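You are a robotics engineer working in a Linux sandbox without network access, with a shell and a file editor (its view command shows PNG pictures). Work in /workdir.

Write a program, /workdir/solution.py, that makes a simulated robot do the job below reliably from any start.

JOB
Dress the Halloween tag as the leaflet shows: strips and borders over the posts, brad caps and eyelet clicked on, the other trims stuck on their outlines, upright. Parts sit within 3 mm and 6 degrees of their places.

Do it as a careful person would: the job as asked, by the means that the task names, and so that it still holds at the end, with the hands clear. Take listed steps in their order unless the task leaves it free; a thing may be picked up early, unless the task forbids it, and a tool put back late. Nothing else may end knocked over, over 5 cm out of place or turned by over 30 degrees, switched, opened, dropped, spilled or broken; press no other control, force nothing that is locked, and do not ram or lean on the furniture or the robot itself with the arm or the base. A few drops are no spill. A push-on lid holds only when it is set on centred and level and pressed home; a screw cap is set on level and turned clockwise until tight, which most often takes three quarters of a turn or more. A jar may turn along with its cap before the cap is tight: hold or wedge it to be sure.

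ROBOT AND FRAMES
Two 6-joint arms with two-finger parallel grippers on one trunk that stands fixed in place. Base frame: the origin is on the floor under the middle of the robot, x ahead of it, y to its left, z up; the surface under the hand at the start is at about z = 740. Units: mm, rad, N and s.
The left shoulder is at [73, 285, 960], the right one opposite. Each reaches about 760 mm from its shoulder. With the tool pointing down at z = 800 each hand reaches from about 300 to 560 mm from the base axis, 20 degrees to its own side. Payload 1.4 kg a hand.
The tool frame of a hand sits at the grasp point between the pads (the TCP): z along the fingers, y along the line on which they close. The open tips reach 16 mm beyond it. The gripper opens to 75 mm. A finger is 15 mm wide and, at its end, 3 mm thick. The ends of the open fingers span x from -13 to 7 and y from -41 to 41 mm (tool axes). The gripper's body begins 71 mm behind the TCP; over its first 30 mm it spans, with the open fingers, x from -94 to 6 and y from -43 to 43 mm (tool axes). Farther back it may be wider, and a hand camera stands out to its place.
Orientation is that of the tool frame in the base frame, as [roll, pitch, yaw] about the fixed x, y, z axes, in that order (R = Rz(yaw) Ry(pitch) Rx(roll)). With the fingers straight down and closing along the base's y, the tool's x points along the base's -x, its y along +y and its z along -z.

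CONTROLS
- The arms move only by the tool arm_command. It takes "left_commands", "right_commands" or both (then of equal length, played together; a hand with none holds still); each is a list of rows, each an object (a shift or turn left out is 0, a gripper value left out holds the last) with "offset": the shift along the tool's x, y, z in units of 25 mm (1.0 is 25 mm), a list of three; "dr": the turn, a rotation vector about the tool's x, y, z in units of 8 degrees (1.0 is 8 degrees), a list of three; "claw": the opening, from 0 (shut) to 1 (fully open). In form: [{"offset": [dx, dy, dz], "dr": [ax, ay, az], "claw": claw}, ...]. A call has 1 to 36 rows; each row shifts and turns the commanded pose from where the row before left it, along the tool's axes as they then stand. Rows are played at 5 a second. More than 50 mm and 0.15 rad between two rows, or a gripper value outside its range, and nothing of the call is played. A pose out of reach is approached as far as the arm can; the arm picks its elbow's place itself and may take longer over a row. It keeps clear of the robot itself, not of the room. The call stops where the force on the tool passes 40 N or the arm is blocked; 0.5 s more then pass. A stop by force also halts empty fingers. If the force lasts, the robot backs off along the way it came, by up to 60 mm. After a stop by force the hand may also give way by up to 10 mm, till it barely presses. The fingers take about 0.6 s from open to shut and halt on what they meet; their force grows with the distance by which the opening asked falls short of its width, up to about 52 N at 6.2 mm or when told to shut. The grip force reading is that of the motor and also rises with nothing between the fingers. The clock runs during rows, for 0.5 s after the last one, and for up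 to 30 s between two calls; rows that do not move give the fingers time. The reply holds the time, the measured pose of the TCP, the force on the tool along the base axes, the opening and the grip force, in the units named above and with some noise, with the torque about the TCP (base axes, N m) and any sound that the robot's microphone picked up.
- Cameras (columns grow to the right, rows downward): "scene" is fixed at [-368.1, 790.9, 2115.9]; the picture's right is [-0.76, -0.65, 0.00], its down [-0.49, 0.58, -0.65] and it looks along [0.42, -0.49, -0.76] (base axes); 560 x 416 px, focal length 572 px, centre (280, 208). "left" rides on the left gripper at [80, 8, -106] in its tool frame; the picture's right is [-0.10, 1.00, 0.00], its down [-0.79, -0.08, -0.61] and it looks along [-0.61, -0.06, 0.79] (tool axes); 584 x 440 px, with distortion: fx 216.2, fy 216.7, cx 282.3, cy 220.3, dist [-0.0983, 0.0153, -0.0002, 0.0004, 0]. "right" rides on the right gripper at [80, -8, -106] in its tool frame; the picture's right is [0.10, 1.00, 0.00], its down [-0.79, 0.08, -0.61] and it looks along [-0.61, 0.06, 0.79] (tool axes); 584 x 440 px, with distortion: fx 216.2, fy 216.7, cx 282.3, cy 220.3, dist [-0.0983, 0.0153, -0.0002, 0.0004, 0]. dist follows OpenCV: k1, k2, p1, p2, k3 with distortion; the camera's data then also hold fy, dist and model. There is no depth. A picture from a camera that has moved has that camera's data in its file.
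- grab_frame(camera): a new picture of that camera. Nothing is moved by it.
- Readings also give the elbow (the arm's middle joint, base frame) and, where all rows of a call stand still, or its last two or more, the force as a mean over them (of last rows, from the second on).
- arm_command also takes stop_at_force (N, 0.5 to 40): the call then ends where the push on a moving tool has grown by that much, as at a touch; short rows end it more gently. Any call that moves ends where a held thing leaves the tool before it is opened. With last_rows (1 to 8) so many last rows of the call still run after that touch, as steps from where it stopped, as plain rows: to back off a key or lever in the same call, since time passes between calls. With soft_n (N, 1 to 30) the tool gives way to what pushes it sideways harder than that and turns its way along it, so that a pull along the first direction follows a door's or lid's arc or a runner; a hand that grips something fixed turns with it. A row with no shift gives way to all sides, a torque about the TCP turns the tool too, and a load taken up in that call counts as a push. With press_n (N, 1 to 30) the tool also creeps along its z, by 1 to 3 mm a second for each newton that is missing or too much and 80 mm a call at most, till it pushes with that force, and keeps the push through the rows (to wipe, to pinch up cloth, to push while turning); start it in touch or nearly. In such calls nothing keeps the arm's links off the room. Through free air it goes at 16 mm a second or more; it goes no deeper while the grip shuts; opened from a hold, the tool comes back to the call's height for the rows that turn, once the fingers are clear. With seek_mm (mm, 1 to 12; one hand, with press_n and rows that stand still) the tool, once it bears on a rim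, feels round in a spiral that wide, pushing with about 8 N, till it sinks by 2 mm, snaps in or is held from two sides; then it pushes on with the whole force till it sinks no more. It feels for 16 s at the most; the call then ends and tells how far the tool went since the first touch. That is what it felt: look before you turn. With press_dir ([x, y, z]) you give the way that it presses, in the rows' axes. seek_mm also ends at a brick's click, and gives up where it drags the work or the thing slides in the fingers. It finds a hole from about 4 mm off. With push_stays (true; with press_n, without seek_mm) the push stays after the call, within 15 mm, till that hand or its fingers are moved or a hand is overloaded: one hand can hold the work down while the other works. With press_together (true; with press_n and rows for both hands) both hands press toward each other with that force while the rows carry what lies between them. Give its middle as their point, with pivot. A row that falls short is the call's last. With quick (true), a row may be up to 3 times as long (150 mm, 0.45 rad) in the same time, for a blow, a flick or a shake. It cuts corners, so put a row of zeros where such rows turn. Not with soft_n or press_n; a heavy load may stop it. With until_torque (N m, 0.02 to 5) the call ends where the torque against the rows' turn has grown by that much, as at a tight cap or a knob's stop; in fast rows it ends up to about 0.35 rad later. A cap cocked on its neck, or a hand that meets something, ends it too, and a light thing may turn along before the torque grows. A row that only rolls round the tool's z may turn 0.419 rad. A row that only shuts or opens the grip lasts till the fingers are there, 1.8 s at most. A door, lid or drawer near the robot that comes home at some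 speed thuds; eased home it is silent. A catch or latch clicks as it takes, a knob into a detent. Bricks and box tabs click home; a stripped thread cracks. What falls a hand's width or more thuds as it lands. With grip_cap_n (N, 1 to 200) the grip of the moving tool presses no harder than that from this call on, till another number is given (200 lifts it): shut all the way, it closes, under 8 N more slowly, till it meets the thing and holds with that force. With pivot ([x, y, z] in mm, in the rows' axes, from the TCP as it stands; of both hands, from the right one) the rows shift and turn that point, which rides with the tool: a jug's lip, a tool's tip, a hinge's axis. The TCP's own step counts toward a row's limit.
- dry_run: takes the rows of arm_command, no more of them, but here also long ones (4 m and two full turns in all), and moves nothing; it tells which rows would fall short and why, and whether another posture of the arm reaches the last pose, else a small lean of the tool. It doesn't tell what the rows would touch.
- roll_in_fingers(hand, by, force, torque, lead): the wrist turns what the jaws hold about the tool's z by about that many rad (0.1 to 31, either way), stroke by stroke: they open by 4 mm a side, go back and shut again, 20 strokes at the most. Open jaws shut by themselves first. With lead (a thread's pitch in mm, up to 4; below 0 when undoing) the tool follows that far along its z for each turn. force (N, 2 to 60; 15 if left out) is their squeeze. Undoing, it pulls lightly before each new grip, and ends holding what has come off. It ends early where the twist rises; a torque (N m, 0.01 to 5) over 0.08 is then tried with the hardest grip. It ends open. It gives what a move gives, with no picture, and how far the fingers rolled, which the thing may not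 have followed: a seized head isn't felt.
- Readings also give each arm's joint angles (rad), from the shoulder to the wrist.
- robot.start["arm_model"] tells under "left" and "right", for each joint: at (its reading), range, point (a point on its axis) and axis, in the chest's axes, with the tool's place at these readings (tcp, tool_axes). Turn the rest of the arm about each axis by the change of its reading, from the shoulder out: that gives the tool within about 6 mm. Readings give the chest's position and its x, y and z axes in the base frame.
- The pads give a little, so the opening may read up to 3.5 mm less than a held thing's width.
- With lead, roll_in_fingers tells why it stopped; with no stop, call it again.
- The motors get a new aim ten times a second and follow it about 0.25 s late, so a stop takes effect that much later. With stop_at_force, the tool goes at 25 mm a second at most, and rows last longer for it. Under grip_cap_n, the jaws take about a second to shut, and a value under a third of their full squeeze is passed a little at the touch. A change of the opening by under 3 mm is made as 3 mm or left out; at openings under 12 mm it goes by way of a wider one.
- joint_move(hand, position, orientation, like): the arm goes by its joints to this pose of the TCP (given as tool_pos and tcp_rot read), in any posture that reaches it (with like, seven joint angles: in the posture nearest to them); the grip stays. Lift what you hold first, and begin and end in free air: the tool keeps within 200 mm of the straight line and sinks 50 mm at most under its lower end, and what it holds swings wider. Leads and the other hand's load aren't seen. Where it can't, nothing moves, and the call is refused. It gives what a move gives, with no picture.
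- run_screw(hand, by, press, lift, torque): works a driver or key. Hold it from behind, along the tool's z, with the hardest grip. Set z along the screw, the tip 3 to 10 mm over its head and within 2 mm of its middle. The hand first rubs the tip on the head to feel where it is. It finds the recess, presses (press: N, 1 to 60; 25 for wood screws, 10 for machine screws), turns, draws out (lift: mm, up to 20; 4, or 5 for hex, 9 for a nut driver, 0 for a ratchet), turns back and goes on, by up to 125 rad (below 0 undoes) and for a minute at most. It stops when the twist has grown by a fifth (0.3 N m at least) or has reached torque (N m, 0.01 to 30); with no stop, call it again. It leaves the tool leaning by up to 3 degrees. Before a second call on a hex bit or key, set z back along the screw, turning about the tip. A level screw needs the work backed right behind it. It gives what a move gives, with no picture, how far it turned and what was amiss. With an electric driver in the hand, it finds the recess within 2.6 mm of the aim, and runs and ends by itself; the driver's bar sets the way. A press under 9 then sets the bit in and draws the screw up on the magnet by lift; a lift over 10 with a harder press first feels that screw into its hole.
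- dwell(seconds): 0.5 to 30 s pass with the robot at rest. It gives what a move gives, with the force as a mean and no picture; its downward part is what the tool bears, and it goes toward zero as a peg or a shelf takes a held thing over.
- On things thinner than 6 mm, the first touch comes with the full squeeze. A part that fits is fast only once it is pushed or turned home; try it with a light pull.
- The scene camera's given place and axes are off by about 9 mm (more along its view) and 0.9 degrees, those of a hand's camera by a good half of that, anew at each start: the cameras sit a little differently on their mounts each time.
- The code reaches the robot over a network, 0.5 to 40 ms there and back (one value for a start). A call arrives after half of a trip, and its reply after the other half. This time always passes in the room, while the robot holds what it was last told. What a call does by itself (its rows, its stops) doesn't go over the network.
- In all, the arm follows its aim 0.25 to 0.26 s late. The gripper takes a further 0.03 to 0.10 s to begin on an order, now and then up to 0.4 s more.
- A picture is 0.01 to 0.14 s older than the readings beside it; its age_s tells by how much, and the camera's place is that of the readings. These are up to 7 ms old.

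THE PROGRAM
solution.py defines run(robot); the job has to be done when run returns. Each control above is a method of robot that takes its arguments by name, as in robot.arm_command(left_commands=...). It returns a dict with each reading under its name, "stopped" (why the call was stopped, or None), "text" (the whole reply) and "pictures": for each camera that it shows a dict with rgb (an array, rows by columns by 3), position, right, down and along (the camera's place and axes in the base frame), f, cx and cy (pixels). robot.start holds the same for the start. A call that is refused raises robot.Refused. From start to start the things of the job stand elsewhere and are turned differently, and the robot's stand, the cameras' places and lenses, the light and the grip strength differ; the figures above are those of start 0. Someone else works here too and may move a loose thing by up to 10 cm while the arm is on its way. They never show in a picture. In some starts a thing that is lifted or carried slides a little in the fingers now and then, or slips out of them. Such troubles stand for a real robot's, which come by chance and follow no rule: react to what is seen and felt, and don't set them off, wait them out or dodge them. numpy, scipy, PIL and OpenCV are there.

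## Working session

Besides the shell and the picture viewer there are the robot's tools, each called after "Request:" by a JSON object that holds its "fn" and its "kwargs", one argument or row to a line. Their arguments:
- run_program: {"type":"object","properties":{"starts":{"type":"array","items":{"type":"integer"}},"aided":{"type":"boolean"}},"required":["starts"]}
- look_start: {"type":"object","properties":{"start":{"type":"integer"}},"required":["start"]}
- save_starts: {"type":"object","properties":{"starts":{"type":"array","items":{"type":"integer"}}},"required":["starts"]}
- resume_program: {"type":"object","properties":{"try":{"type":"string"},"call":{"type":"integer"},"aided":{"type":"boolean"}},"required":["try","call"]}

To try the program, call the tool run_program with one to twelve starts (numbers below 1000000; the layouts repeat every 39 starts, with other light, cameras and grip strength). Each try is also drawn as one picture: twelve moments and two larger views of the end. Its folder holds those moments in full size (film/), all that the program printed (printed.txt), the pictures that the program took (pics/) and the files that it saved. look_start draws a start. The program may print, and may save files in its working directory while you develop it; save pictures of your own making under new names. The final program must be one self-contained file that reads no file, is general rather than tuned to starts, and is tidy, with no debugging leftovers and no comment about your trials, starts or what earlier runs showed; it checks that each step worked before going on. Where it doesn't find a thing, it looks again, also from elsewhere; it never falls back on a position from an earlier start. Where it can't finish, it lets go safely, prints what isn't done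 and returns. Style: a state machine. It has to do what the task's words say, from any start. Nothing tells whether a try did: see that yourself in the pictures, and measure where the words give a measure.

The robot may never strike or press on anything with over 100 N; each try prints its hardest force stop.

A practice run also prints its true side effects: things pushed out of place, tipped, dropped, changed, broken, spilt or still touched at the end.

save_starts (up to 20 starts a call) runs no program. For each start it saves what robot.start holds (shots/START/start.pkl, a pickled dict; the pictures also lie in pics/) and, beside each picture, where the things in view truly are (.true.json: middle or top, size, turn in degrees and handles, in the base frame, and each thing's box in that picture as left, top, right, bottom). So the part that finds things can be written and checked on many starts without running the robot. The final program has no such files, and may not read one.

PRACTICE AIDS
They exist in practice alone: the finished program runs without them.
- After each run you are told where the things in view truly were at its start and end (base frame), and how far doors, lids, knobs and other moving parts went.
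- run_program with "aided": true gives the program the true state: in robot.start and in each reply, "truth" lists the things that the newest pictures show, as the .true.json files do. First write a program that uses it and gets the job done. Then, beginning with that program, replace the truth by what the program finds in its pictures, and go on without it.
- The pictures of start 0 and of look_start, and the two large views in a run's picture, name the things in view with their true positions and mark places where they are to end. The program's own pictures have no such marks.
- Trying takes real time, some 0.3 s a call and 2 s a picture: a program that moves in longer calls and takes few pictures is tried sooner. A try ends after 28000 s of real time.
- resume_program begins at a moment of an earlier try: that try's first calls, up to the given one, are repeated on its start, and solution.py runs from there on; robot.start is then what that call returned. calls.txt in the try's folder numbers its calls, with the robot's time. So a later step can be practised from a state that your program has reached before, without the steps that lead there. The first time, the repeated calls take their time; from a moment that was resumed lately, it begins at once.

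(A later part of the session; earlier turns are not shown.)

View /workdir/tmp/a.png

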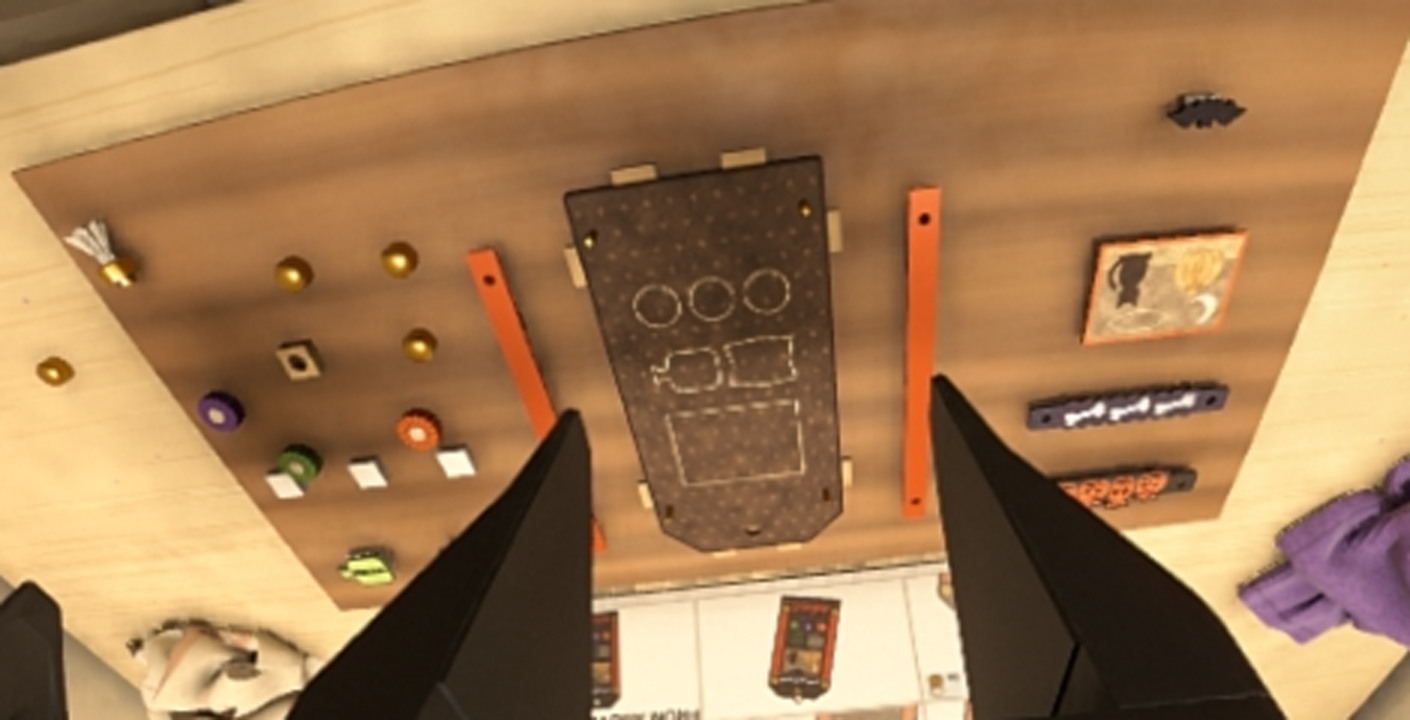

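View /workdir/tmp/b.png

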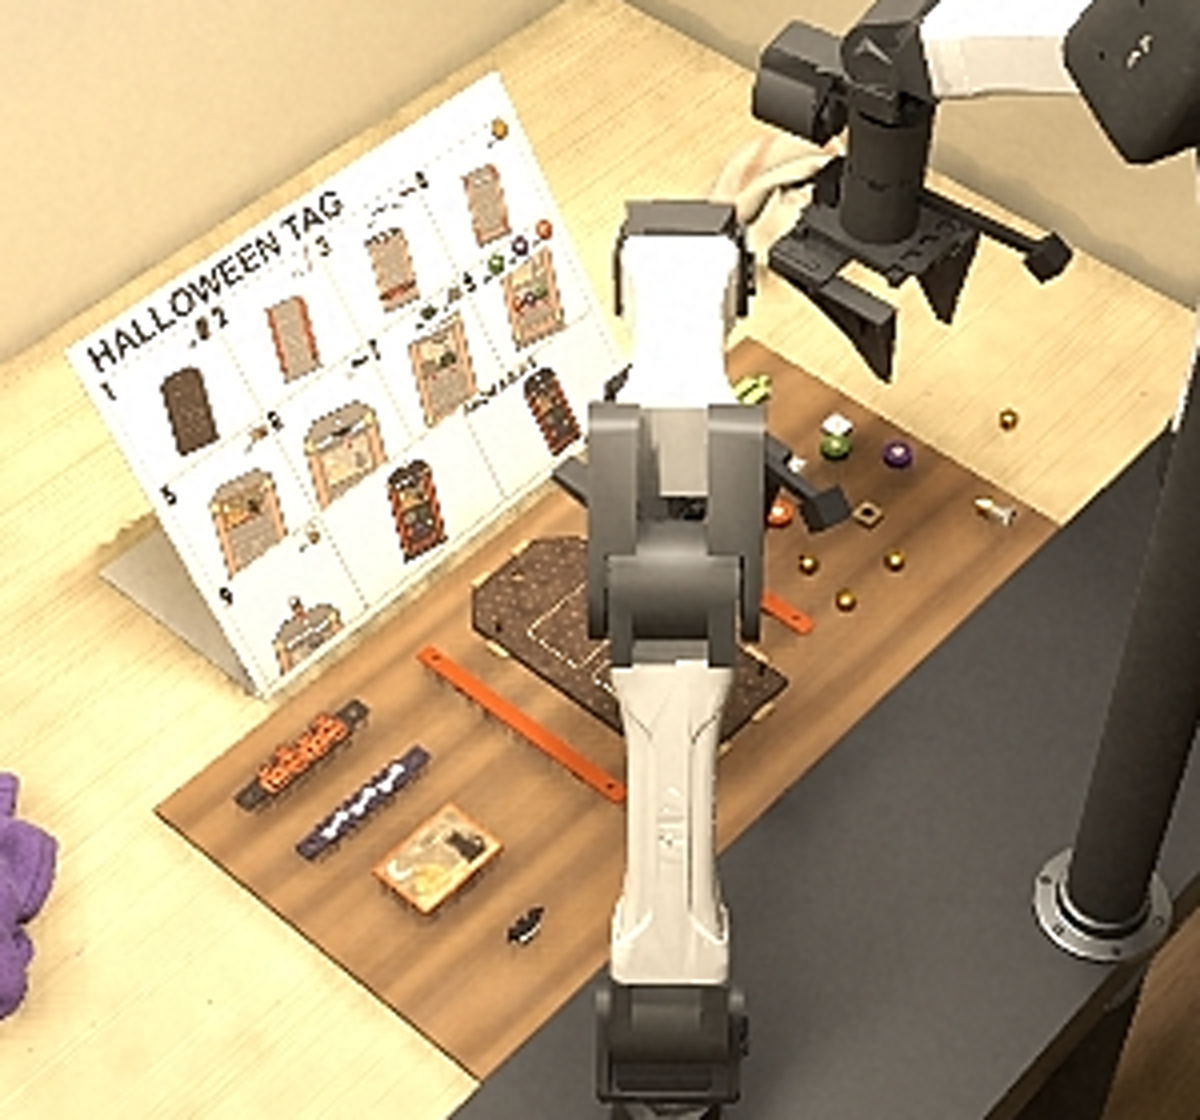

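View /workdir/tmp/c.png

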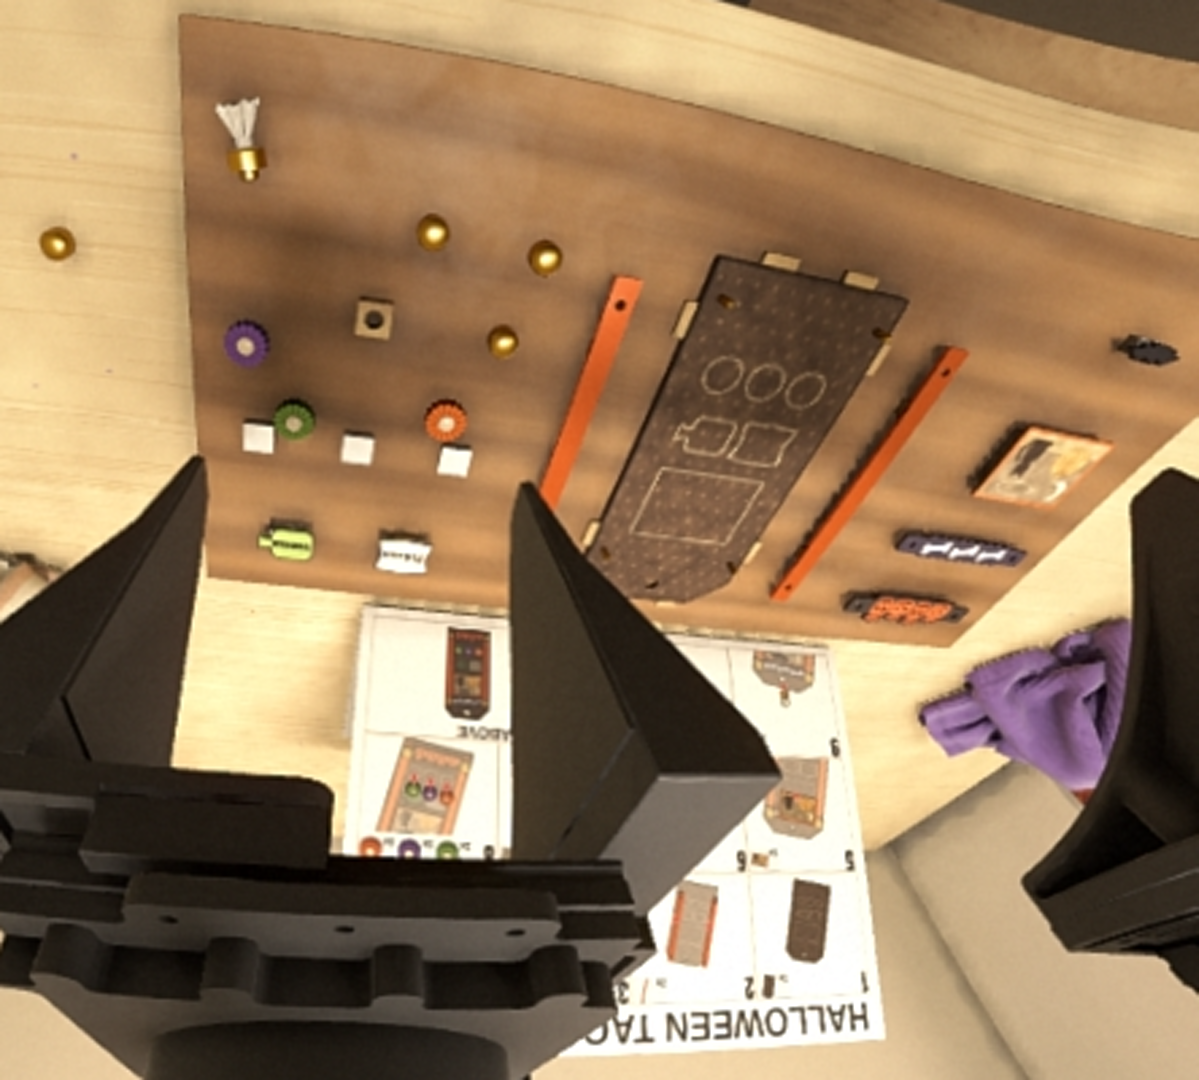

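```bash
cd /workdir; cat > tools/kin.py <<'E'
import numpy as np, pickle
from scipy.spatial.transform import Rotation as Rot
def rv(v): return Rot.from_rotvec(v).as_matrix()
class Kin:
    def __init__(s,model,chest=(0,0,960.)):
        s.at=np.array(model['at']); s.rng=np.array(model['range']); s.pt=np.array(model['point'])+chest; s.ax=np.array(model['axis'])
        s.p0=np.array(model['tcp'])+chest; s.R0=np.array(model['tool_axes']).T
        s.idx=[0,1,3,4,5,6]
    def fk(s,q,jac=False):
        R=np.eye(3); t=np.zeros(3); A=[];P=[]
        for i in s.idx:
            a=s.ax[i]/np.linalg.norm(s.ax[i])
            A.append(R@a); P.append(R@s.pt[i]+t)
            Ri=rv(a*(q[i]-s.at[i])); t=t+R@(s.pt[i]-Ri@s.pt[i]); R=R@Ri
        p=R@s.p0+t; Rt=R@s.R0
        if not jac: return p,Rt
        J=np.array([np.r_[np.cross(a,p-c),a] for a,c in zip(A,P)]).T
        return p,Rt,J
    def ik(s,p,R,q0=None):
        q=np.array(s.at if q0 is None else q0,float)
        W=np.array([1,1,1,200,200,200.])
        for it in range(60):
            pc,Rc,J=s.fk(q,True)
            e=np.r_[p-pc,Rot.from_matrix(R@Rc.T).as_rotvec()]*W
            if np.linalg.norm(e)<0.05: return q,0.
            Jw=J*W[:,None]
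            dq=np.linalg.solve(Jw.T@Jw+25*np.eye(6),Jw.T@e)
            dq*=min(1,0.4/np.abs(dq).max())
            q[s.idx]+=dq; q=np.clip(q,s.rng[:,0],s.rng[:,1])
        return q,np.linalg.norm(e)
DOWN=np.diag([-1.,1,-1])
def pose(yaw=0,tilt=0,roll=0):
    return rv([0,0,np.radians(yaw)])@rv([0,-np.radians(tilt),0])@rv([np.radians(roll),0,0])@DOWN
if __name__=='__main__':
    st=pickle.load(open('shots/0/start.pkl','rb'))
    K=Kin(st['arm_model']['left'])
    for s in range(1,6):
        s1=pickle.load(open(f'shots/{s}/start.pkl','rb'))
        print(K.fk(np.array(s1['arm_model']['left']['at']))[0],s1['left_tool_pos'],s1['arm_model']['left']['tcp'])
    for yaw in (0,-45,-90,45,90):
      for tilt in (-20,0,15,30):
        print('yaw',yaw,'tilt',tilt)
        for y in (500,400,300,200,100,0,-100,-200):
            ok=[x for x in range(150,800,15) if K.ik(np.array([x,y,765.]),pose(yaw,tilt))[1]<0.5]
            print('  y',y,(min(ok),max(ok)) if ok else None,end=';')
        print()
E
time python3 tools/kin.py
```

```text
[267.7069363   59.73018603 962.34459669] [267.8, 59.6, 962.3] [267.7, 59.7, 2.3]
[299.70071396 146.00837987 992.48986112] [299.6, 146.1, 992.4] [299.7, 146.0, 32.5]
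[243.54382472 486.65304733 999.85404205] [243.4, 486.6, 999.8] [243.6, 486.6, 39.8]
[265.84693681  65.78932557 962.32609946] [265.9, 65.8, 962.4] [265.8, 65.8, 2.3]
[300.22333496 145.38321197 998.14601144] [300.4, 145.4, 998.1] [300.2, 145.3, 38.1]
yaw 0 tilt -20
  y 500 (150, 420);  y 400 (150, 450);  y 300 (150, 465);  y 200 (150, 450);  y 100 (150, 420);  y 0 (150, 375);  y -100 (150, 285);  y -200 None;
yaw 0 tilt 0
  y 500 (150, 510);  y 400 (150, 540);  y 300 (150, 540);  y 200 (150, 540);  y 100 (150, 510);  y 0 (150, 450);  y -100 (150, 360);  y -200 (150, 195);
yaw 0 tilt 15
  y 500 (150, 570);  y 400 (150, 600);  y 300 (180, 600);  y 200 (150, 600);  y 100 (150, 570);  y 0 (150, 510);  y -100 (150, 435);  y -200 (150, 270);
yaw 0 tilt 30
  y 500 (150, 630);  y 400 (165, 660);  y 300 (240, 675);  y 200 (165, 660);  y 100 (150, 630);  y 0 (150, 585);  y -100 (150, 495);  y -200 (150, 330);
yaw -45 tilt -20
  y 500 (150, 495);  y 400 (150, 495);  y 300 (150, 495);  y 200 (150, 465);  y 100 (150, 405);  y 0 (150, 330);  y -100 (150, 180);  y -200 None;
yaw -45 tilt 0
  y 500 (150, 525);  y 400 (150, 555);  y 300 (150, 555);  y 200 (150, 540);  y 100 (150, 510);  y 0 (150, 435);  y -100 (150, 345);  y -200 None;
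yaw -45 tilt 15
  y 500 (150, 555);  y 400 (150, 585);  y 300 (165, 600);  y 200 (150, 600);  y 100 (150, 570);  y 0 (150, 525);  y -100 (150, 435);  y -200 (150, 285);
yaw -45 tilt 30
  y 500 (180, 585);  y 400 (150, 630);  y 300 (210, 645);  y 200 (210, 645);  y 100 (150, 630);  y 0 (150, 585);  y -100 (150, 525);  y -200 (150, 420);
yaw -90 tilt -20
  y 500 (270, 585);  y 400 (165, 585);  y 300 (150, 570);  y 200 (150, 540);  y 100 (150, 480);  y 0 (150, 375);  y -100 None;  y -200 None;
yaw -90 tilt 0
  y 500 (360, 570);  y 400 (165, 585);  y 300 (150, 585);  y 200 (150, 570);  y 100 (150, 525);  y 0 (150, 465);  y -100 (150, 345);  y -200 None;
yaw -90 tilt 15
  y 500 (450, 540);  y 400 (255, 570);  y 300 (150, 585);  y 200 (150, 585);  y 100 (150, 555);  y 0 (150, 510);  y -100 (150, 435);  y -200 (150, 285);
yaw -90 tilt 30
  y 500 None;  y 400 (375, 555);  y 300 (165, 585);  y 200 (165, 585);  y 100 (150, 570);  y 0 (150, 540);  y -100 (150, 480);  y -200 (150, 390);
yaw 45 tilt -20
  y 500 (150, 405);  y 400 (150, 465);  y 300 (150, 495);  y 200 (150, 495);  y 100 (150, 495);  y 0 (150, 465);  y -100 (150, 405);  y -200 (150, 315);
yaw 45 tilt 0
  y 500 (150, 510);  y 400 (150, 540);  y 300 (150, 555);  y 200 (150, 555);  y 100 (150, 525);  y 0 (150, 480);  y -100 (150, 405);  y -200 (180, 285);
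yaw 45 tilt 15
  y 500 (150, 570);  y 400 (150, 600);  y 300 (165, 600);  y 200 (150, 585);  y 100 (150, 555);  y 0 (165, 495);  y -100 (195, 405);  y -200 None;
yaw 45 tilt 30
  y 500 (150, 630);  y 400 (210, 645);  y 300 (210, 645);  y 200 (150, 630);  y 100 (180, 585);  y 0 (225, 510);  y -100 (255, 390);  y -200 None;
yaw 90 tilt -20
  y 500 (150, 480);  y 400 (150, 540);  y 300 (150, 570);  y 200 (165, 585);  y 100 (270, 585);  y 0 (465, 555);  y -100 None;  y -200 None;
yaw 90 tilt 0
  y 500 (150, 525);  y 400 (150, 570);  y 300 (150, 585);  y 200 (165, 585);  y 100 (360, 570);  y 0 None;  y -100 None;  y -200 None;
yaw 90 tilt 15
  y 500 (150, 555);  y 400 (150, 585);  y 300 (150, 585);  y 200 (255, 570);  y 100 (450, 540);  y 0 None;  y -100 None;  y -200 None;
yaw 90 tilt 30
  y 500 (150, 570);  y 400 (165, 585);  y 300 (165, 585);  y 200 (375, 555);  y 100 None;  y 0 None;  y -100 None;  y -200 None;
real	1m16.500s
user	1m16.418s
sys	0m0.076s
```

```bash
cd /workdir; cat > solution.py <<'E'
import numpy as np, time, pickle
from scipy.spatial.transform import Rotation as Rot
def rv(v): return Rot.from_rotvec(v).as_matrix()
DOWN=np.diag([-1.,1,-1])
def pose(yaw=0,tilt=0,roll=0):
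    return rv([0,0,np.radians(yaw)])@rv([0,-np.radians(tilt),0])@rv([np.radians(roll),0,0])@DOWN
def run(robot):
    log=[]
    def jm(h,p,R):
        t=time.time()
        try:
            r=robot.joint_move(hand=h,position=list(map(float,p)),orientation=list(map(float,Rot.from_matrix(R).as_euler('xyz'))))
        except robot.Refused as e:
            print('refused',e); return
        print(h,p,r[h+'_tool_pos'],r[h+'_tcp_rot'],r['t'],r['stopped'],time.time()-t)
        t=time.time()
        g=robot.grab_frame(camera=h)
        print(list(g.keys()),time.time()-t)
        log.append(g)
        return r
    print(robot.start.keys()); print(robot.start.get('truth'))
    print([a for a in dir(robot) if not a.startswith('_')])
    r=jm('right',[300,-420,960],pose())
    print(r['text'])
    for p,t in [([520,-20,930],55),([560,60,960],55),([560,-60,960],55),([520,60,870],45),([520,-60,870],45),([520,-10,830],35),([420,-10,850],0)]:
        jm('left',p,pose(-10,t))
    t=time.time()
    r=robot.arm_command(left_commands=[{'offset':[0,0,-1]}])
    print(r['text'],r['pictures'].keys(),time.time()-t)
    r=robot.arm_command(left_commands=[{'offset':[0,0,0],'claw':0.0}])
    print(r['text'],r['pictures'].keys(),time.time()-t)
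    print(robot.dry_run(left_commands=[{'offset':[0,0,1]}]))
    pickle.dump(log,open('log.pkl','wb'))
E
```

```text
(no output)
```

Request:
{"fn": "run_program", "kwargs": {
  "starts": [0],
  "aided": true
}}

```text
start 0: the program ran to its end; ended at 11 s after 19 calls; force stops 0; side effects: none; picture: runs/004_start0/film.png
truly, at the start (base frame, mm): glitter strip middle [390.0, 90.0, 757.0], turned -90.0 degrees; glitter strip middle [390.0, -120.0, 757.0], turned -90.0 degrees; pumpkin border middle [490.0, 215.0, 757.0], turned -90.0 degrees; bone border middle [425.0, 215.0, 757.0], turned -90.0 degrees; cat picture middle [350.0, 215.0, 759.0], turned -90.0 degrees; poison label middle [485.0, -205.0, 760.0], turned -90.0 degrees; venom label middle [485.0, -285.0, 760.0], turned -90.0 degrees; paper rosette middle [383.0, -196.0, 755.0], turned -39.0 degrees; paper rosette middle [352.0, -312.0, 755.0], turned -60.0 degrees; paper rosette middle [395.0, -284.0, 755.0], turned -72.0 degrees; chipboard bat middle [266.0, 215.0, 760.0], turned -90.0 degrees; brad cap middle [284.0, -222.0, 754.0], turned 178.0 degrees; brad cap middle [287.0, -164.0, 754.0], turned 36.0 degrees; brad cap middle [333.0, -174.0, 754.0], turned 35.0 degrees; brad cap middle [313.0, -414.0, 746.0], turned 134.0 degrees; tufted eyelet middle [256.0, -314.0, 757.0], turned -168.0 degrees
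truly, at the end (base frame, mm): glitter strip middle [390.0, 90.0, 757.0], turned -90.0 degrees; glitter strip middle [390.0, -120.0, 757.0], turned -90.0 degrees; pumpkin border middle [490.0, 215.0, 757.0], turned -90.0 degrees; bone border middle [425.0, 215.0, 757.0], turned -90.0 degrees; cat picture middle [350.0, 215.0, 759.0], turned -90.0 degrees; poison label middle [485.0, -205.0, 760.0], turned -90.0 degrees; venom label middle [485.0, -285.0, 760.0], turned -90.0 degrees; paper rosette middle [383.0, -196.0, 755.0], turned -39.0 degrees; paper rosette middle [352.0, -312.0, 755.0], turned -60.0 degrees; paper rosette middle [395.0, -284.0, 755.0], turned -72.0 degrees; chipboard bat middle [266.0, 215.0, 760.0], turned -90.0 degrees; brad cap middle [284.0, -222.0, 754.0], turned 178.0 degrees; brad cap middle [287.0, -164.0, 754.0], turned 36.0 degrees; brad cap middle [333.0, -174.0, 754.0], turned 35.0 degrees; brad cap middle [313.0, -414.0, 746.0], turned 134.0 degrees; tufted eyelet middle [256.0, -314.0, 757.0], turned -168.0 degrees
osition: [0.0, -0.2, 960.0]
chest axes: [[1.0, 0.0, 0.0], [0.0, 1.0, 0.0], [0.0, 0.0, 1.0]] dict_keys([]) 1.6158332824707031
{'stopped': None, 'text': 'every row is in reach', 'every row is in reach': '', 'truth': [{'name': 'glitter strip', 'centre': [390.0, 90.0, 757.0], 'size': [14.0, 204.0, 3.0], 'yaw': -90.0, 'tilt': 0, 'foot_top_z': [756.0, 759.0]}, {'name': 'glitter strip', 'centre': [390.0, -120.0, 757.0], 'size': [14.0, 204.0, 3.0], 'yaw': -90.0, 'tilt': 0, 'foot_top_z': [756.0, 759.0]}, {'name': 'pumpkin border', 'centre': [490.0, 215.0, 757.0], 'size': [120.0, 29.0, 3.0], 'yaw': -90.0, 'tilt': 0, 'foot_top_z': [756.0, 759.0]}, {'name': 'bone border', 'centre': [425.0, 215.0, 757.0], 'size': [120.0, 20.0, 3.0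], 'yaw': -90.0, 'tilt': 0, 'foot_top_z': [756.0, 759.0]}, {'name': 'cat picture', 'centre': [350.0, 215.0, 759.0], 'size': [76.0, 54.0, 5.0], 'yaw': -90.0, 'tilt': 0, 'foot_top_z': [756.0, 761.0]}, {'name': 'poison label', 'centre': [485.0, -205.0, 760.0], 'size': [37.0, 30.0, 7.0], 'yaw': -90.0, 'tilt': 0, 'foot_top_z': [756.0, 763.0]}, {'name': 'venom label', 'centre': [485.0, -285.0, 760.0], 'size': [37.0, 25.0, 7.0], 'yaw': -90.0, 'tilt': 0, 'foot_top_z': [756.0, 763.0]}, {'name': 'paper rosette', 'centre': [383.0, -196.0, 755.0], 'size': [23.0, 23.0, 13.0], 'yaw': -39.0, 'tilt': 0, 'foot_top_z': [748.0, 761.0]}, {'name': 'paper rosette', 'centre': [352.0, -312.0, 755.0], 'size': [23.0, 23.0, 13.0], 'yaw': -60.0, 'tilt': 0, 'foot_top_z': [748.0, 761.0]}, {'name': 'paper rosette', 'centre': [395.0, -284.0, 755.0], 'size': [23.0, 23.0, 13.0], 'yaw': -72.0, 'tilt': 0, 'foot_top_z': [748.0, 761.0]}, {'name': 'chipboard bat', 'centre': [266.0, 215.0, 760.0], 'size': [35.0, 12.0, 7.0], 'yaw': -90.0, 'tilt': 0, 'foot_top_z': [756.0, 763.0]}, {'name': 'brad cap', 'centre': [284.0, -222.0, 754.0], 'size': [16.0, 16.0, 12.0], 'yaw': 178.0, 'tilt': 0, 'foot_top_z': [748.0, 760.0]}, {'name': 'brad cap', 'centre': [287.0, -164.0, 754.0], 'size': [16.0, 16.0, 12.0], 'yaw': 36.0, 'tilt': 0, 'foot_top_z': [748.0, 760.0]}, {'name': 'brad cap', 'centre': [333.0, -174.0, 754.0], 'size': [16.0, 16.0, 12.0], 'yaw': 35.0, 'tilt': 0, 'foot_top_z': [748.0, 760.0]}, {'name': 'brad cap', 'centre': [313.0, -414.0, 746.0], 'size': [16.0, 16.0, 12.0], 'yaw': 134.0, 'tilt': 0, 'foot_top_z': [740.0, 752.0]}, {'name': 'tufted eyelet', 'centre': [256.0, -314.0, 757.0], 'size': [18.0, 18.0, 31.0], 'yaw': -168.0, 'tilt': 92, 'foot_top_z': [747.0, 766.0]}], 'pictures': {}}
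```

```bash
cd /workdir; ls -R runs/004_start0; cut -c1-400 runs/004_start0/printed.txt; cat runs/004_start0/calls.txt | cut -c1-200
```

```text
runs/004_start0:
calls.txt
film
film.png
log.pkl
pics
printed.txt
solution.py

runs/004_start0/film:
00_0s.png
01_0s.png
02_6s.png
03_6s.png
04_6s.png
05_6s.png
06_11s.png
07_11s.png
08_11s.png
09_11s.png
10_11s.png
11_11s.png

runs/004_start0/pics:
000_left.json
000_left.png
000_right.json
000_right.png
000_scene.json
000_scene.png
002_right.json
002_right.png
004_left.json
004_left.png
006_left.json
006_left.png
008_left.json
008_left.png
011_left.json
011_left.png
013_left.json
013_left.png
015_left.json
015_left.png
017_left.json
017_left.png
dict_keys(['stopped', 'text', 't', 'left_tool_pos', 'left_tcp_rot', 'left_force', 'left_ft_torque', 'left_finger_gap', 'left_finger_force', 'left_joint angles', 'left_elbow', 'right_tool_pos', 'right_tcp_rot', 'right_force', 'right_ft_torque', 'right_finger_gap', 'right_finger_force', 'right_joint angles', 'right_elbow', 'chest position', 'chest axes', 'truth', 'pictures', 'arm_model'])
[{'name': 'glitter strip', 'centre': [390.0, 90.0, 757.0], 'size': [14.0, 204.0, 3.0], 'yaw': -90.0, 'tilt': 0, 'foot_top_z': [756.0, 759.0]}, {'name': 'glitter strip', 'centre': [390.0, -120.0, 757.0], 'size': [14.0, 204.0, 3.0], 'yaw': -90.0, 'tilt': 0, 'foot_top_z': [756.0, 759.0]}, {'name': 'pumpkin border', 'centre': [490.0, 215.0, 757.0], 'size': [120.0, 29.0, 3.0], 'yaw': -90.0, 'tilt': 0, 
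['Refused', 'start']
right [300, -420, 960] [298.8, -419.7, 959.9] [-3.136, 0.003, 3.136] 1.1 None 0.9604966640472412
['stopped', 'text', 'taken', 'truth', 'pictures'] 1.2542824745178223
t: 1.1
left_tool_pos: [273.5, 9.1, 963.0]
left_tcp_rot: [-3.14, 0.009, 3.136]
left_force: [-0.6, -0.4, 0.5]
left_ft_torque: [0.0, 0.02, 0.02]
left_finger_gap: 75.0
left_finger_force: 0.2
left_joint angles: [0.848, 0.45, 0.0, 1.337, 1.347, 1.576, 0.845]
left_elbow: [149.0, 199.0, 1198.0]
right_tool_pos: [298.8, -419.7, 959.9]
right_tcp_rot: [-3.136, 0.003, 3.136]
right_force: [-0.6, 1.1, -0.5]
right_ft_torque: [0.03, 0.02, 0.01]
right_finger_gap: 75.0
right_finger_force: 0.1
right_joint angles: [-0.4, 0.133, 0.0, 1.763, 1.243, 1.574, -0.394]
right_elbow: [110.1, -321.0, 1221.9]
chest position: [0.0, -0.2, 960.0]
chest axes: [[1.0, -0.0001, 0.0], [0.0001, 1.0, 0.0], [0.0, 0.0, 1.0]]
left [520, -20, 930] [520.8, -22.2, 938.0] [-3.108, 0.968, 2.99] 2.3 None 0.8326880931854248
['stopped', 'text', 'taken', 'truth', 'pictures'] 0.8507192134857178
left [560, 60, 960] [562.6, 60.8, 955.0] [-3.138, 0.955, 2.978] 3.2 None 0.6359412670135498
['stopped', 'text', 'taken', 'truth', 'pictures'] 0.8159916400909424
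left [560, -60, 960] [559.0, -60.1, 963.5] [-3.129, 0.962, 2.967] 4.3 None 0.7938289642333984
['stopped', 'text', 'taken', 'truth', 'pictures'] 0.7486865520477295
left [520, 60, 870] [520.9, 60.5, 866.2] [3.138, 0.784, 2.974] 5.5 None 0.8966357707977295
['stopped', 'text', 'taken', 'truth', 'pictures'] 1.0656018257141113
left [520, -60, 870] [519.6, -60.3, 873.8] [-3.136, 0.785, 2.962] 6.6 None 1.2300207614898682
['stopped', 'text', 'taken', 'truth', 'pictures'] 0.930476188659668
left [520, -10, 830] [523.7, -13.0, 839.6] [-3.129, 0.634, 2.981] 7.5 None 0.5780620574951172
['stopped', 'text', 'taken', 'truth', 'pictures'] 0.8537633419036865
left [420, -10, 850] [421.9, -8.9, 854.1] [3.138, 0.014, 2.965] 8.7 None 1.208836317062378
['stopped', 'text', 'taken', 'truth', 'pictures'] 1.0051460266113281
t: 9.6
left_tool_pos: [420.7, -7.8, 879.1]
left_tcp_rot: [3.142, 0.017, 2.964]
left_force: [1.3, -1.2, 1.1]
left_ft_torque: [0.03, 0.0, 0.02]
left_finger_gap: 75.0
left_finger_force: 0.1
left_joint angles: [0.667, 1.171, 0.0, 0.41, 1.545, 1.58, 0.489]
left_elbow: [267.0, 136.9, 1062.9]
right_tool_pos: [299.0, -420.0, 960.1]
right_tcp_rot: [-3.136, 0.003, 3.137]
right_force: [-0.5, 0.1, -0.3]
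right_ft_torque: [-0.04, -0.01, 0.0]
right_finger_gap: 75.0
right_finger_force: 0.2
right_joint angles: [-0.4, 0.133, 0.0, 1.763, 1.243, 1.574, -0.394]
right_elbow: [110.1, -321.0, 1221.9]
left joints allow a turn about the tool's z of: [0.0, -1.571]
chest position: [0.0, -0.2, 960.0]
chest axes: [[1.0, 0.0, 0.0], [0.0, 1.0, 0.0], [0.0, 0.0, 1.0]] dict_keys([]) 0.7040889263153076
t: 10.7
left_tool_pos: [418.8, -6.5, 873.0]
left_tcp_rot: [3.136, 0.004, 2.963]
left_force: [2.2, -1.5, -0.2]
left_mean force: [1.27, -0.8, 0.29]
left_ft_torque: [0.06, 0.01, -0.01]
left_finger_gap: 0.0
left_finger_force: 37.8
left_joint angles: [0.665, 1.171, 0.0, 0.44, 1.531, 1.578, 0.489]
left_elbow: [267.0, 136.9, 1062.9]
right_tool_pos: [299.0, -420.0, 960.1]
right_tcp_rot: [-3.136, 0.003, 3.137]
right_force: [-1.5, 0.1, -1.2]
right_mean force: [-0.91, 0.31, -0.26]
right_ft_torque: [-0.01, 0.02, -0.01]
right_finger_gap: 75.0
right_finger_force: 0.0
right_joint angles: [-0.4, 0.133, 0.0, 1.761, 1.243, 1.574, -0.394]
right_elbow: [110.9, -321.3, 1222.0]
left joints allow a turn about the tool's z of: [0.0, -1.571]
chest position: [0.0, -0.2, 960.0]
chest axes: [[1.0, 0.0, 0.0], [0.0, 1.0, 0.0], [0.0, 0.0, 1.0]] dict_keys([]) 1.6158332824707031
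{'stopped': None, 'text': 'every row is in reach', 'every row is in reach': '', 'truth': [{'name': 'glitter strip', 'centre': [390.0, 90.0, 757.0], 'size': [14.0, 204.0, 3.0], 'yaw': -90.0, 'tilt': 0, 'foot_top_z': [756.0, 759.0]}, {'name': 'glitter strip', 'centre': [390.0, -120.0, 757.0], 'size': [14.0, 204.0, 3.0], 'yaw': -90.0, 'tilt': 0, 'foot_top_z': [756.0, 759.0]}, {'name': 'pumpkin border
1 1.1 s joint_move
2 1.2 s grab_frame
3 2.3 s joint_move
4 2.4 s grab_frame
5 3.2 s joint_move
6 3.2 s grab_frame
7 4.3 s joint_move
8 4.3 s grab_frame
9 5.5 s joint_move
10 5.5 s grab_frame
11 6.6 s joint_move
12 6.7 s grab_frame
13 7.5 s joint_move
14 7.5 s grab_frame
15 8.7 s joint_move
16 8.7 s grab_frame
17 9.6 s arm_command
18 10.7 s arm_command
19 10.7 s dry_run
```

View /workdir/runs/004_start0/film.png

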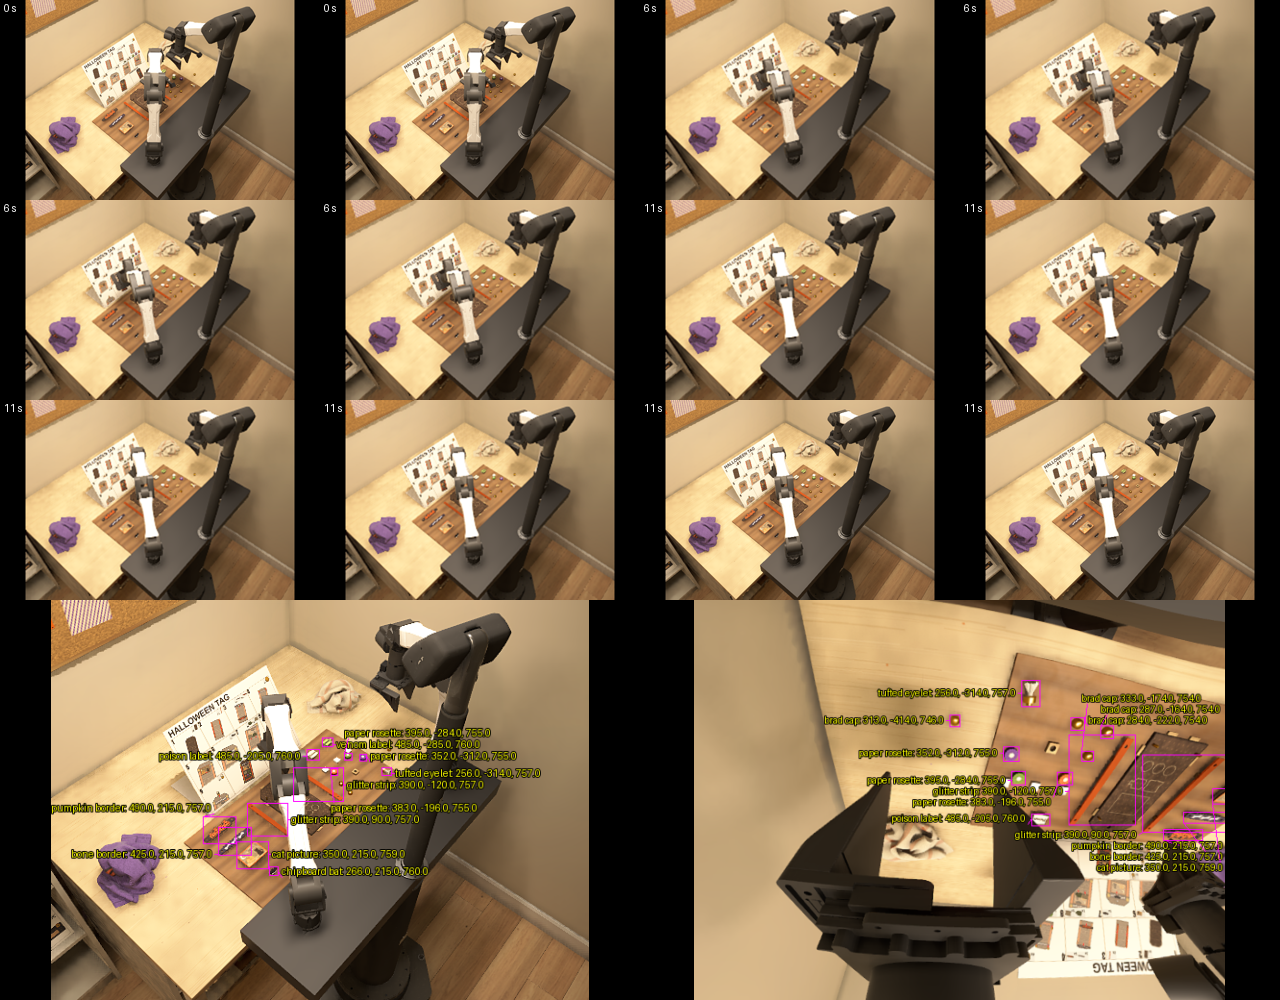

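```bash
cd /workdir; cat > tools/mont.py <<'E'
import sys,cv2,numpy as np
# mont.py out cols scale rot crop(x0,y0,x1,y1|-) files...
out,cols,s,rot,crop=sys.argv[1],int(sys.argv[2]),float(sys.argv[3]),int(sys.argv[4]),sys.argv[5]
ims=[]
for f in sys.argv[6:]:
    im=cv2.imread(f)
    if crop!='-':
        x0,y0,x1,y1=map(int,crop.split(',')); im=im[y0:y1,x0:x1]
    if rot: im=im[::-1,::-1]
    im=cv2.resize(im,None,fx=s,fy=s,interpolation=cv2.INTER_CUBIC)
    cv2.putText(im,f.split('/')[-1][:-4],(3,14),0,0.45,(0,255,0),1)
    ims.append(im)
h=max(i.shape[0] for i in ims); w=max(i.shape[1] for i in ims)
rows=-(-len(ims)//cols)
M=np.zeros((rows*h,cols*w,3),np.uint8)
for k,i in enumerate(ims): M[k//cols*h:k//cols*h+i.shape[0],k%cols*w:k%cols*w+i.shape[1]]=i
cv2.imwrite(out,M)
E
P=runs/004_start0/pics; python3 tools/mont.py tmp/a.png 2 1.3 1 0,0,584,300 $P/004_left.png $P/006_left.png $P/008_left.png $P/011_left.png $P/013_left.png $P/015_left.png
```

```text
(no output)
```

View /workdir/tmp/a.png

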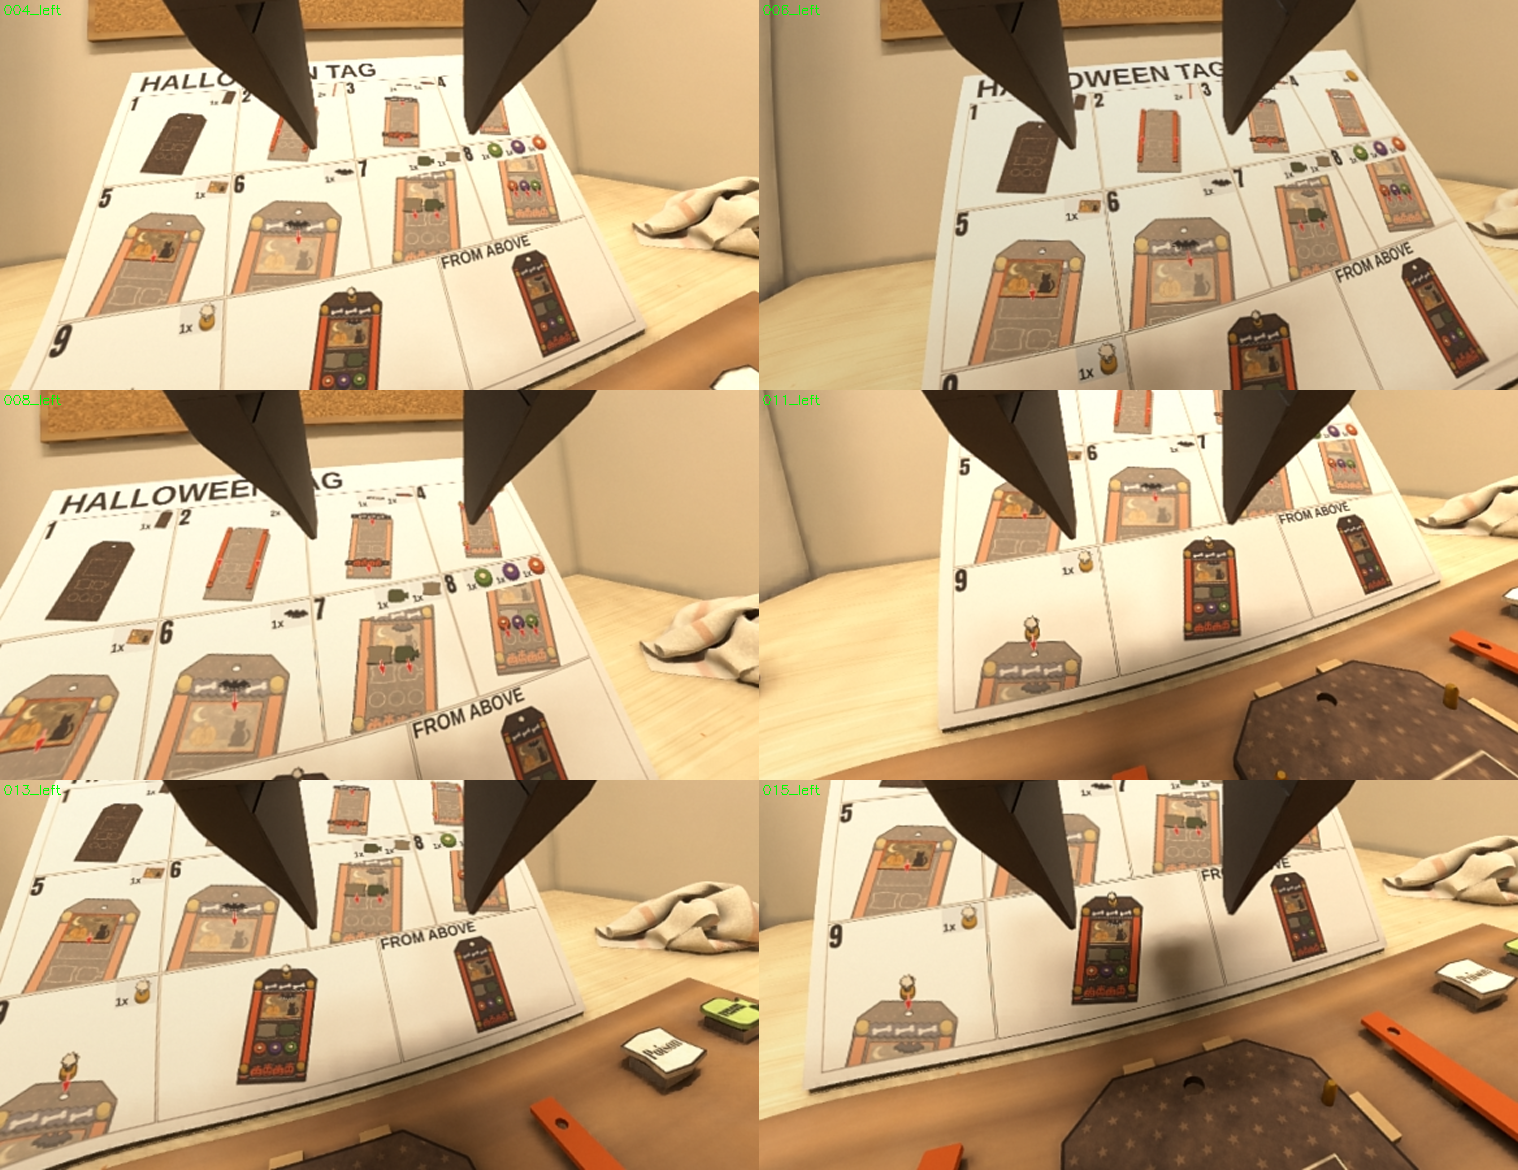

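```bash
cd /workdir; python3 - <<'E'
import pickle,numpy as np
np.set_printoptions(precision=3,suppress=True)
import sys; sys.path.insert(0,'tools')
from kin import *
for s in (0,3,11):
  st=pickle.load(open(f'shots/{s}/start.pkl','rb'))
  for h in ('left','right'):
    m=st['arm_model'][h]; K=Kin(m,(0,0,0))
    q=np.array([0,0,0,0,0,np.pi/2,0])
    R=np.eye(3); t=np.zeros(3)
    print(s,h)
    for i in K.idx:
        a=K.ax[i]/np.linalg.norm(K.ax[i])
        print('  ',i,R@a,R@K.pt[i]+t)
        Ri=rv(a*(q[i]-K.at[i])); t=t+R@(K.pt[i]-Ri@K.pt[i]); R=R@Ri
    print('  tcp',R@K.p0+t,(R@K.R0).ravel())
# camera mount as given
for s in range(6):
  st=pickle.load(open(f'shots/{s}/start.pkl','rb'))
  for h in ('left','right'):
    p=st['pictures'][h]; R=Rot.from_euler('xyz',st[h+'_tcp_rot']).as_matrix()
    print(s,h,R.T@(p['position']-st[h+'_tool_pos']),R.T@p['right'],R.T@p['along'],p['f'],p['fy'],p['cx'],p['cy'],p['dist'],p['rgb'].shape)
E
```

```text
0 left
   0 [ 0.  0. -1.] [ 60.  300.  -40.9]
   1 [-0.  1.  0.] [ 79.981 299.996   0.   ]
   3 [-0.  1.  0.] [ 79.977 299.989 263.993]
   4 [-0.  1. -0.] [ 19.996 299.981 509.068]
   5 [-1. -0. -0.] [-19.488 299.962 583.025]
   6 [ 0. -0. -1.] [ 20.006 299.97  618.371]
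  tcp [ 64.014 300.04  749.304] [ 1. -0. -0.  0.  1.  0.  0. -0.  1.]
0 right
   0 [0. 0. 1.] [  60.  -300.   -40.9]
   1 [0. 1. 0.] [  80.008 -299.998    0.   ]
   3 [0. 1. 0.] [  79.998 -299.999  264.044]
   4 [ 0.  1. -0.] [  20.013 -299.937  509.056]
   5 [ 1. -0. -0.] [ -19.489 -299.959  583.112]
   6 [-0.  0.  1.] [  20.032 -299.955  618.357]
  tcp [  63.984 -299.981  749.341] [ 1.  0. -0. -0.  1.  0.  0. -0.  1.]
3 left
   0 [ 0.  0. -1.] [ 60.  300.  -40.9]
   1 [0. 1. 0.] [ 80.053 299.975   0.   ]
   3 [ 0.  1. -0.] [ 79.951 299.98  263.984]
   4 [0. 1. 0.] [ 19.944 300.    509.004]
   5 [-1. -0. -0.] [-19.619 299.968 582.973]
   6 [ 0.  0. -1.] [ 19.86  299.993 618.312]
  tcp [ 63.853 300.01  749.327] [ 1. -0. -0.  0.  1. -0.  0.  0.  1.]
3 right
   0 [0. 0. 1.] [  60.  -300.   -40.9]
   1 [-0.  1.  0.] [  80.017 -299.974    0.   ]
   3 [-0.  1.  0.] [  79.987 -299.955  263.99 ]
   4 [-0.  1.  0.] [  19.988 -299.929  508.993]
   5 [ 1.  0. -0.] [ -19.548 -300.034  582.935]
   6 [-0. -0.  1.] [  19.958 -299.974  618.294]
  tcp [  63.999 -300.026  749.28 ] [ 1. -0. -0.  0.  1. -0.  0.  0.  1.]
11 left
   0 [ 0.  0. -1.] [ 60.  300.  -40.9]
   1 [-0.  1.  0.] [ 80.017 299.929   0.   ]
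   3 [-0.  1.  0.] [ 80.022 300.012 263.985]
   4 [-0.  1. -0.] [ 19.98  300.003 508.989]
   5 [-1. -0.  0.] [-19.487 300.048 583.046]
   6 [ 0.  0. -1.] [ 20.073 300.004 618.302]
  tcp [ 64.07  299.926 749.317] [ 1. -0. -0.  0.  1. -0. -0.  0.  1.]
11 right
   0 [0. 0. 1.] [  60.  -300.   -40.9]
   1 [0. 1. 0.] [  80.023 -300.       0.   ]
   3 [ 0.  1. -0.] [  80.015 -299.956  263.977]
   4 [0. 1. 0.] [  19.987 -299.96   508.962]
   5 [ 1. -0. -0.] [ -19.491 -300.004  582.949]
   6 [ 0. -0.  1.] [  19.995 -300.013  618.266]
  tcp [  63.982 -299.978  749.248] [ 1. -0.  0.  0.  1. -0. -0.  0.  1.]
0 left [  78.577    7.945 -106.224] [-0.099  0.995 -0.001] [-0.609 -0.06   0.791] 216.2 216.7 282.3 220.3 [-0.098  0.015 -0.     0.     0.   ] (440, 584, 3)
0 right [  79.513   -7.387 -105.835] [ 0.096  0.995 -0.001] [-0.61  0.06  0.79] 216.2 216.7 282.3 220.3 [-0.098  0.015 -0.     0.     0.   ] (440, 584, 3)
1 left [  80.366    8.677 -106.377] [-0.096  0.995  0.001] [-0.609 -0.059  0.791] 216.2 216.7 282.3 220.3 [-0.098  0.015 -0.     0.     0.   ] (440, 584, 3)
1 right [  80.176   -7.465 -106.038] [ 0.098  0.995 -0.001] [-0.61   0.061  0.79 ] 216.2 216.7 282.3 220.3 [-0.098  0.015 -0.     0.     0.   ] (440, 584, 3)
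2 left [  80.433    7.866 -106.222] [-0.097  0.995 -0.   ] [-0.609 -0.059  0.791] 216.2 216.7 282.3 220.3 [-0.098  0.015 -0.     0.     0.   ] (440, 584, 3)
2 right [  80.114   -7.649 -106.087] [0.098 0.995 0.001] [-0.609  0.059  0.791] 216.2 216.7 282.3 220.3 [-0.098  0.015 -0.     0.     0.   ] (440, 584, 3)
3 left [  80.281    7.147 -106.301] [-0.098  0.995 -0.   ] [-0.611 -0.06   0.79 ] 216.2 216.7 282.3 220.3 [-0.098  0.015 -0.     0.     0.   ] (440, 584, 3)
3 right [  79.847   -8.841 -105.846] [ 0.097  0.995 -0.001] [-0.611  0.06   0.789] 216.2 216.7 282.3 220.3 [-0.098  0.015 -0.     0.     0.   ] (440, 584, 3)
4 left [  79.169    6.542 -106.146] [-0.096  0.995  0.001] [-0.608 -0.059  0.792] 216.2 216.7 282.3 220.3 [-0.098  0.015 -0.     0.     0.   ] (440, 584, 3)
4 right [  77.373   -8.28  -104.357] [0.097 0.995 0.   ] [-0.608  0.059  0.792] 216.2 216.7 282.3 220.3 [-0.098  0.015 -0.     0.     0.   ] (440, 584, 3)
5 left [  79.       6.762 -106.12 ] [-0.097  0.995 -0.   ] [-0.608 -0.059  0.791] 216.2 216.7 282.3 220.3 [-0.098  0.015 -0.     0.     0.   ] (440, 584, 3)
5 right [  78.99    -8.157 -106.298] [0.097 0.995 0.   ] [-0.609  0.059  0.791] 216.2 216.7 282.3 220.3 [-0.098  0.015 -0.     0.     0.   ] (440, 584, 3)
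```

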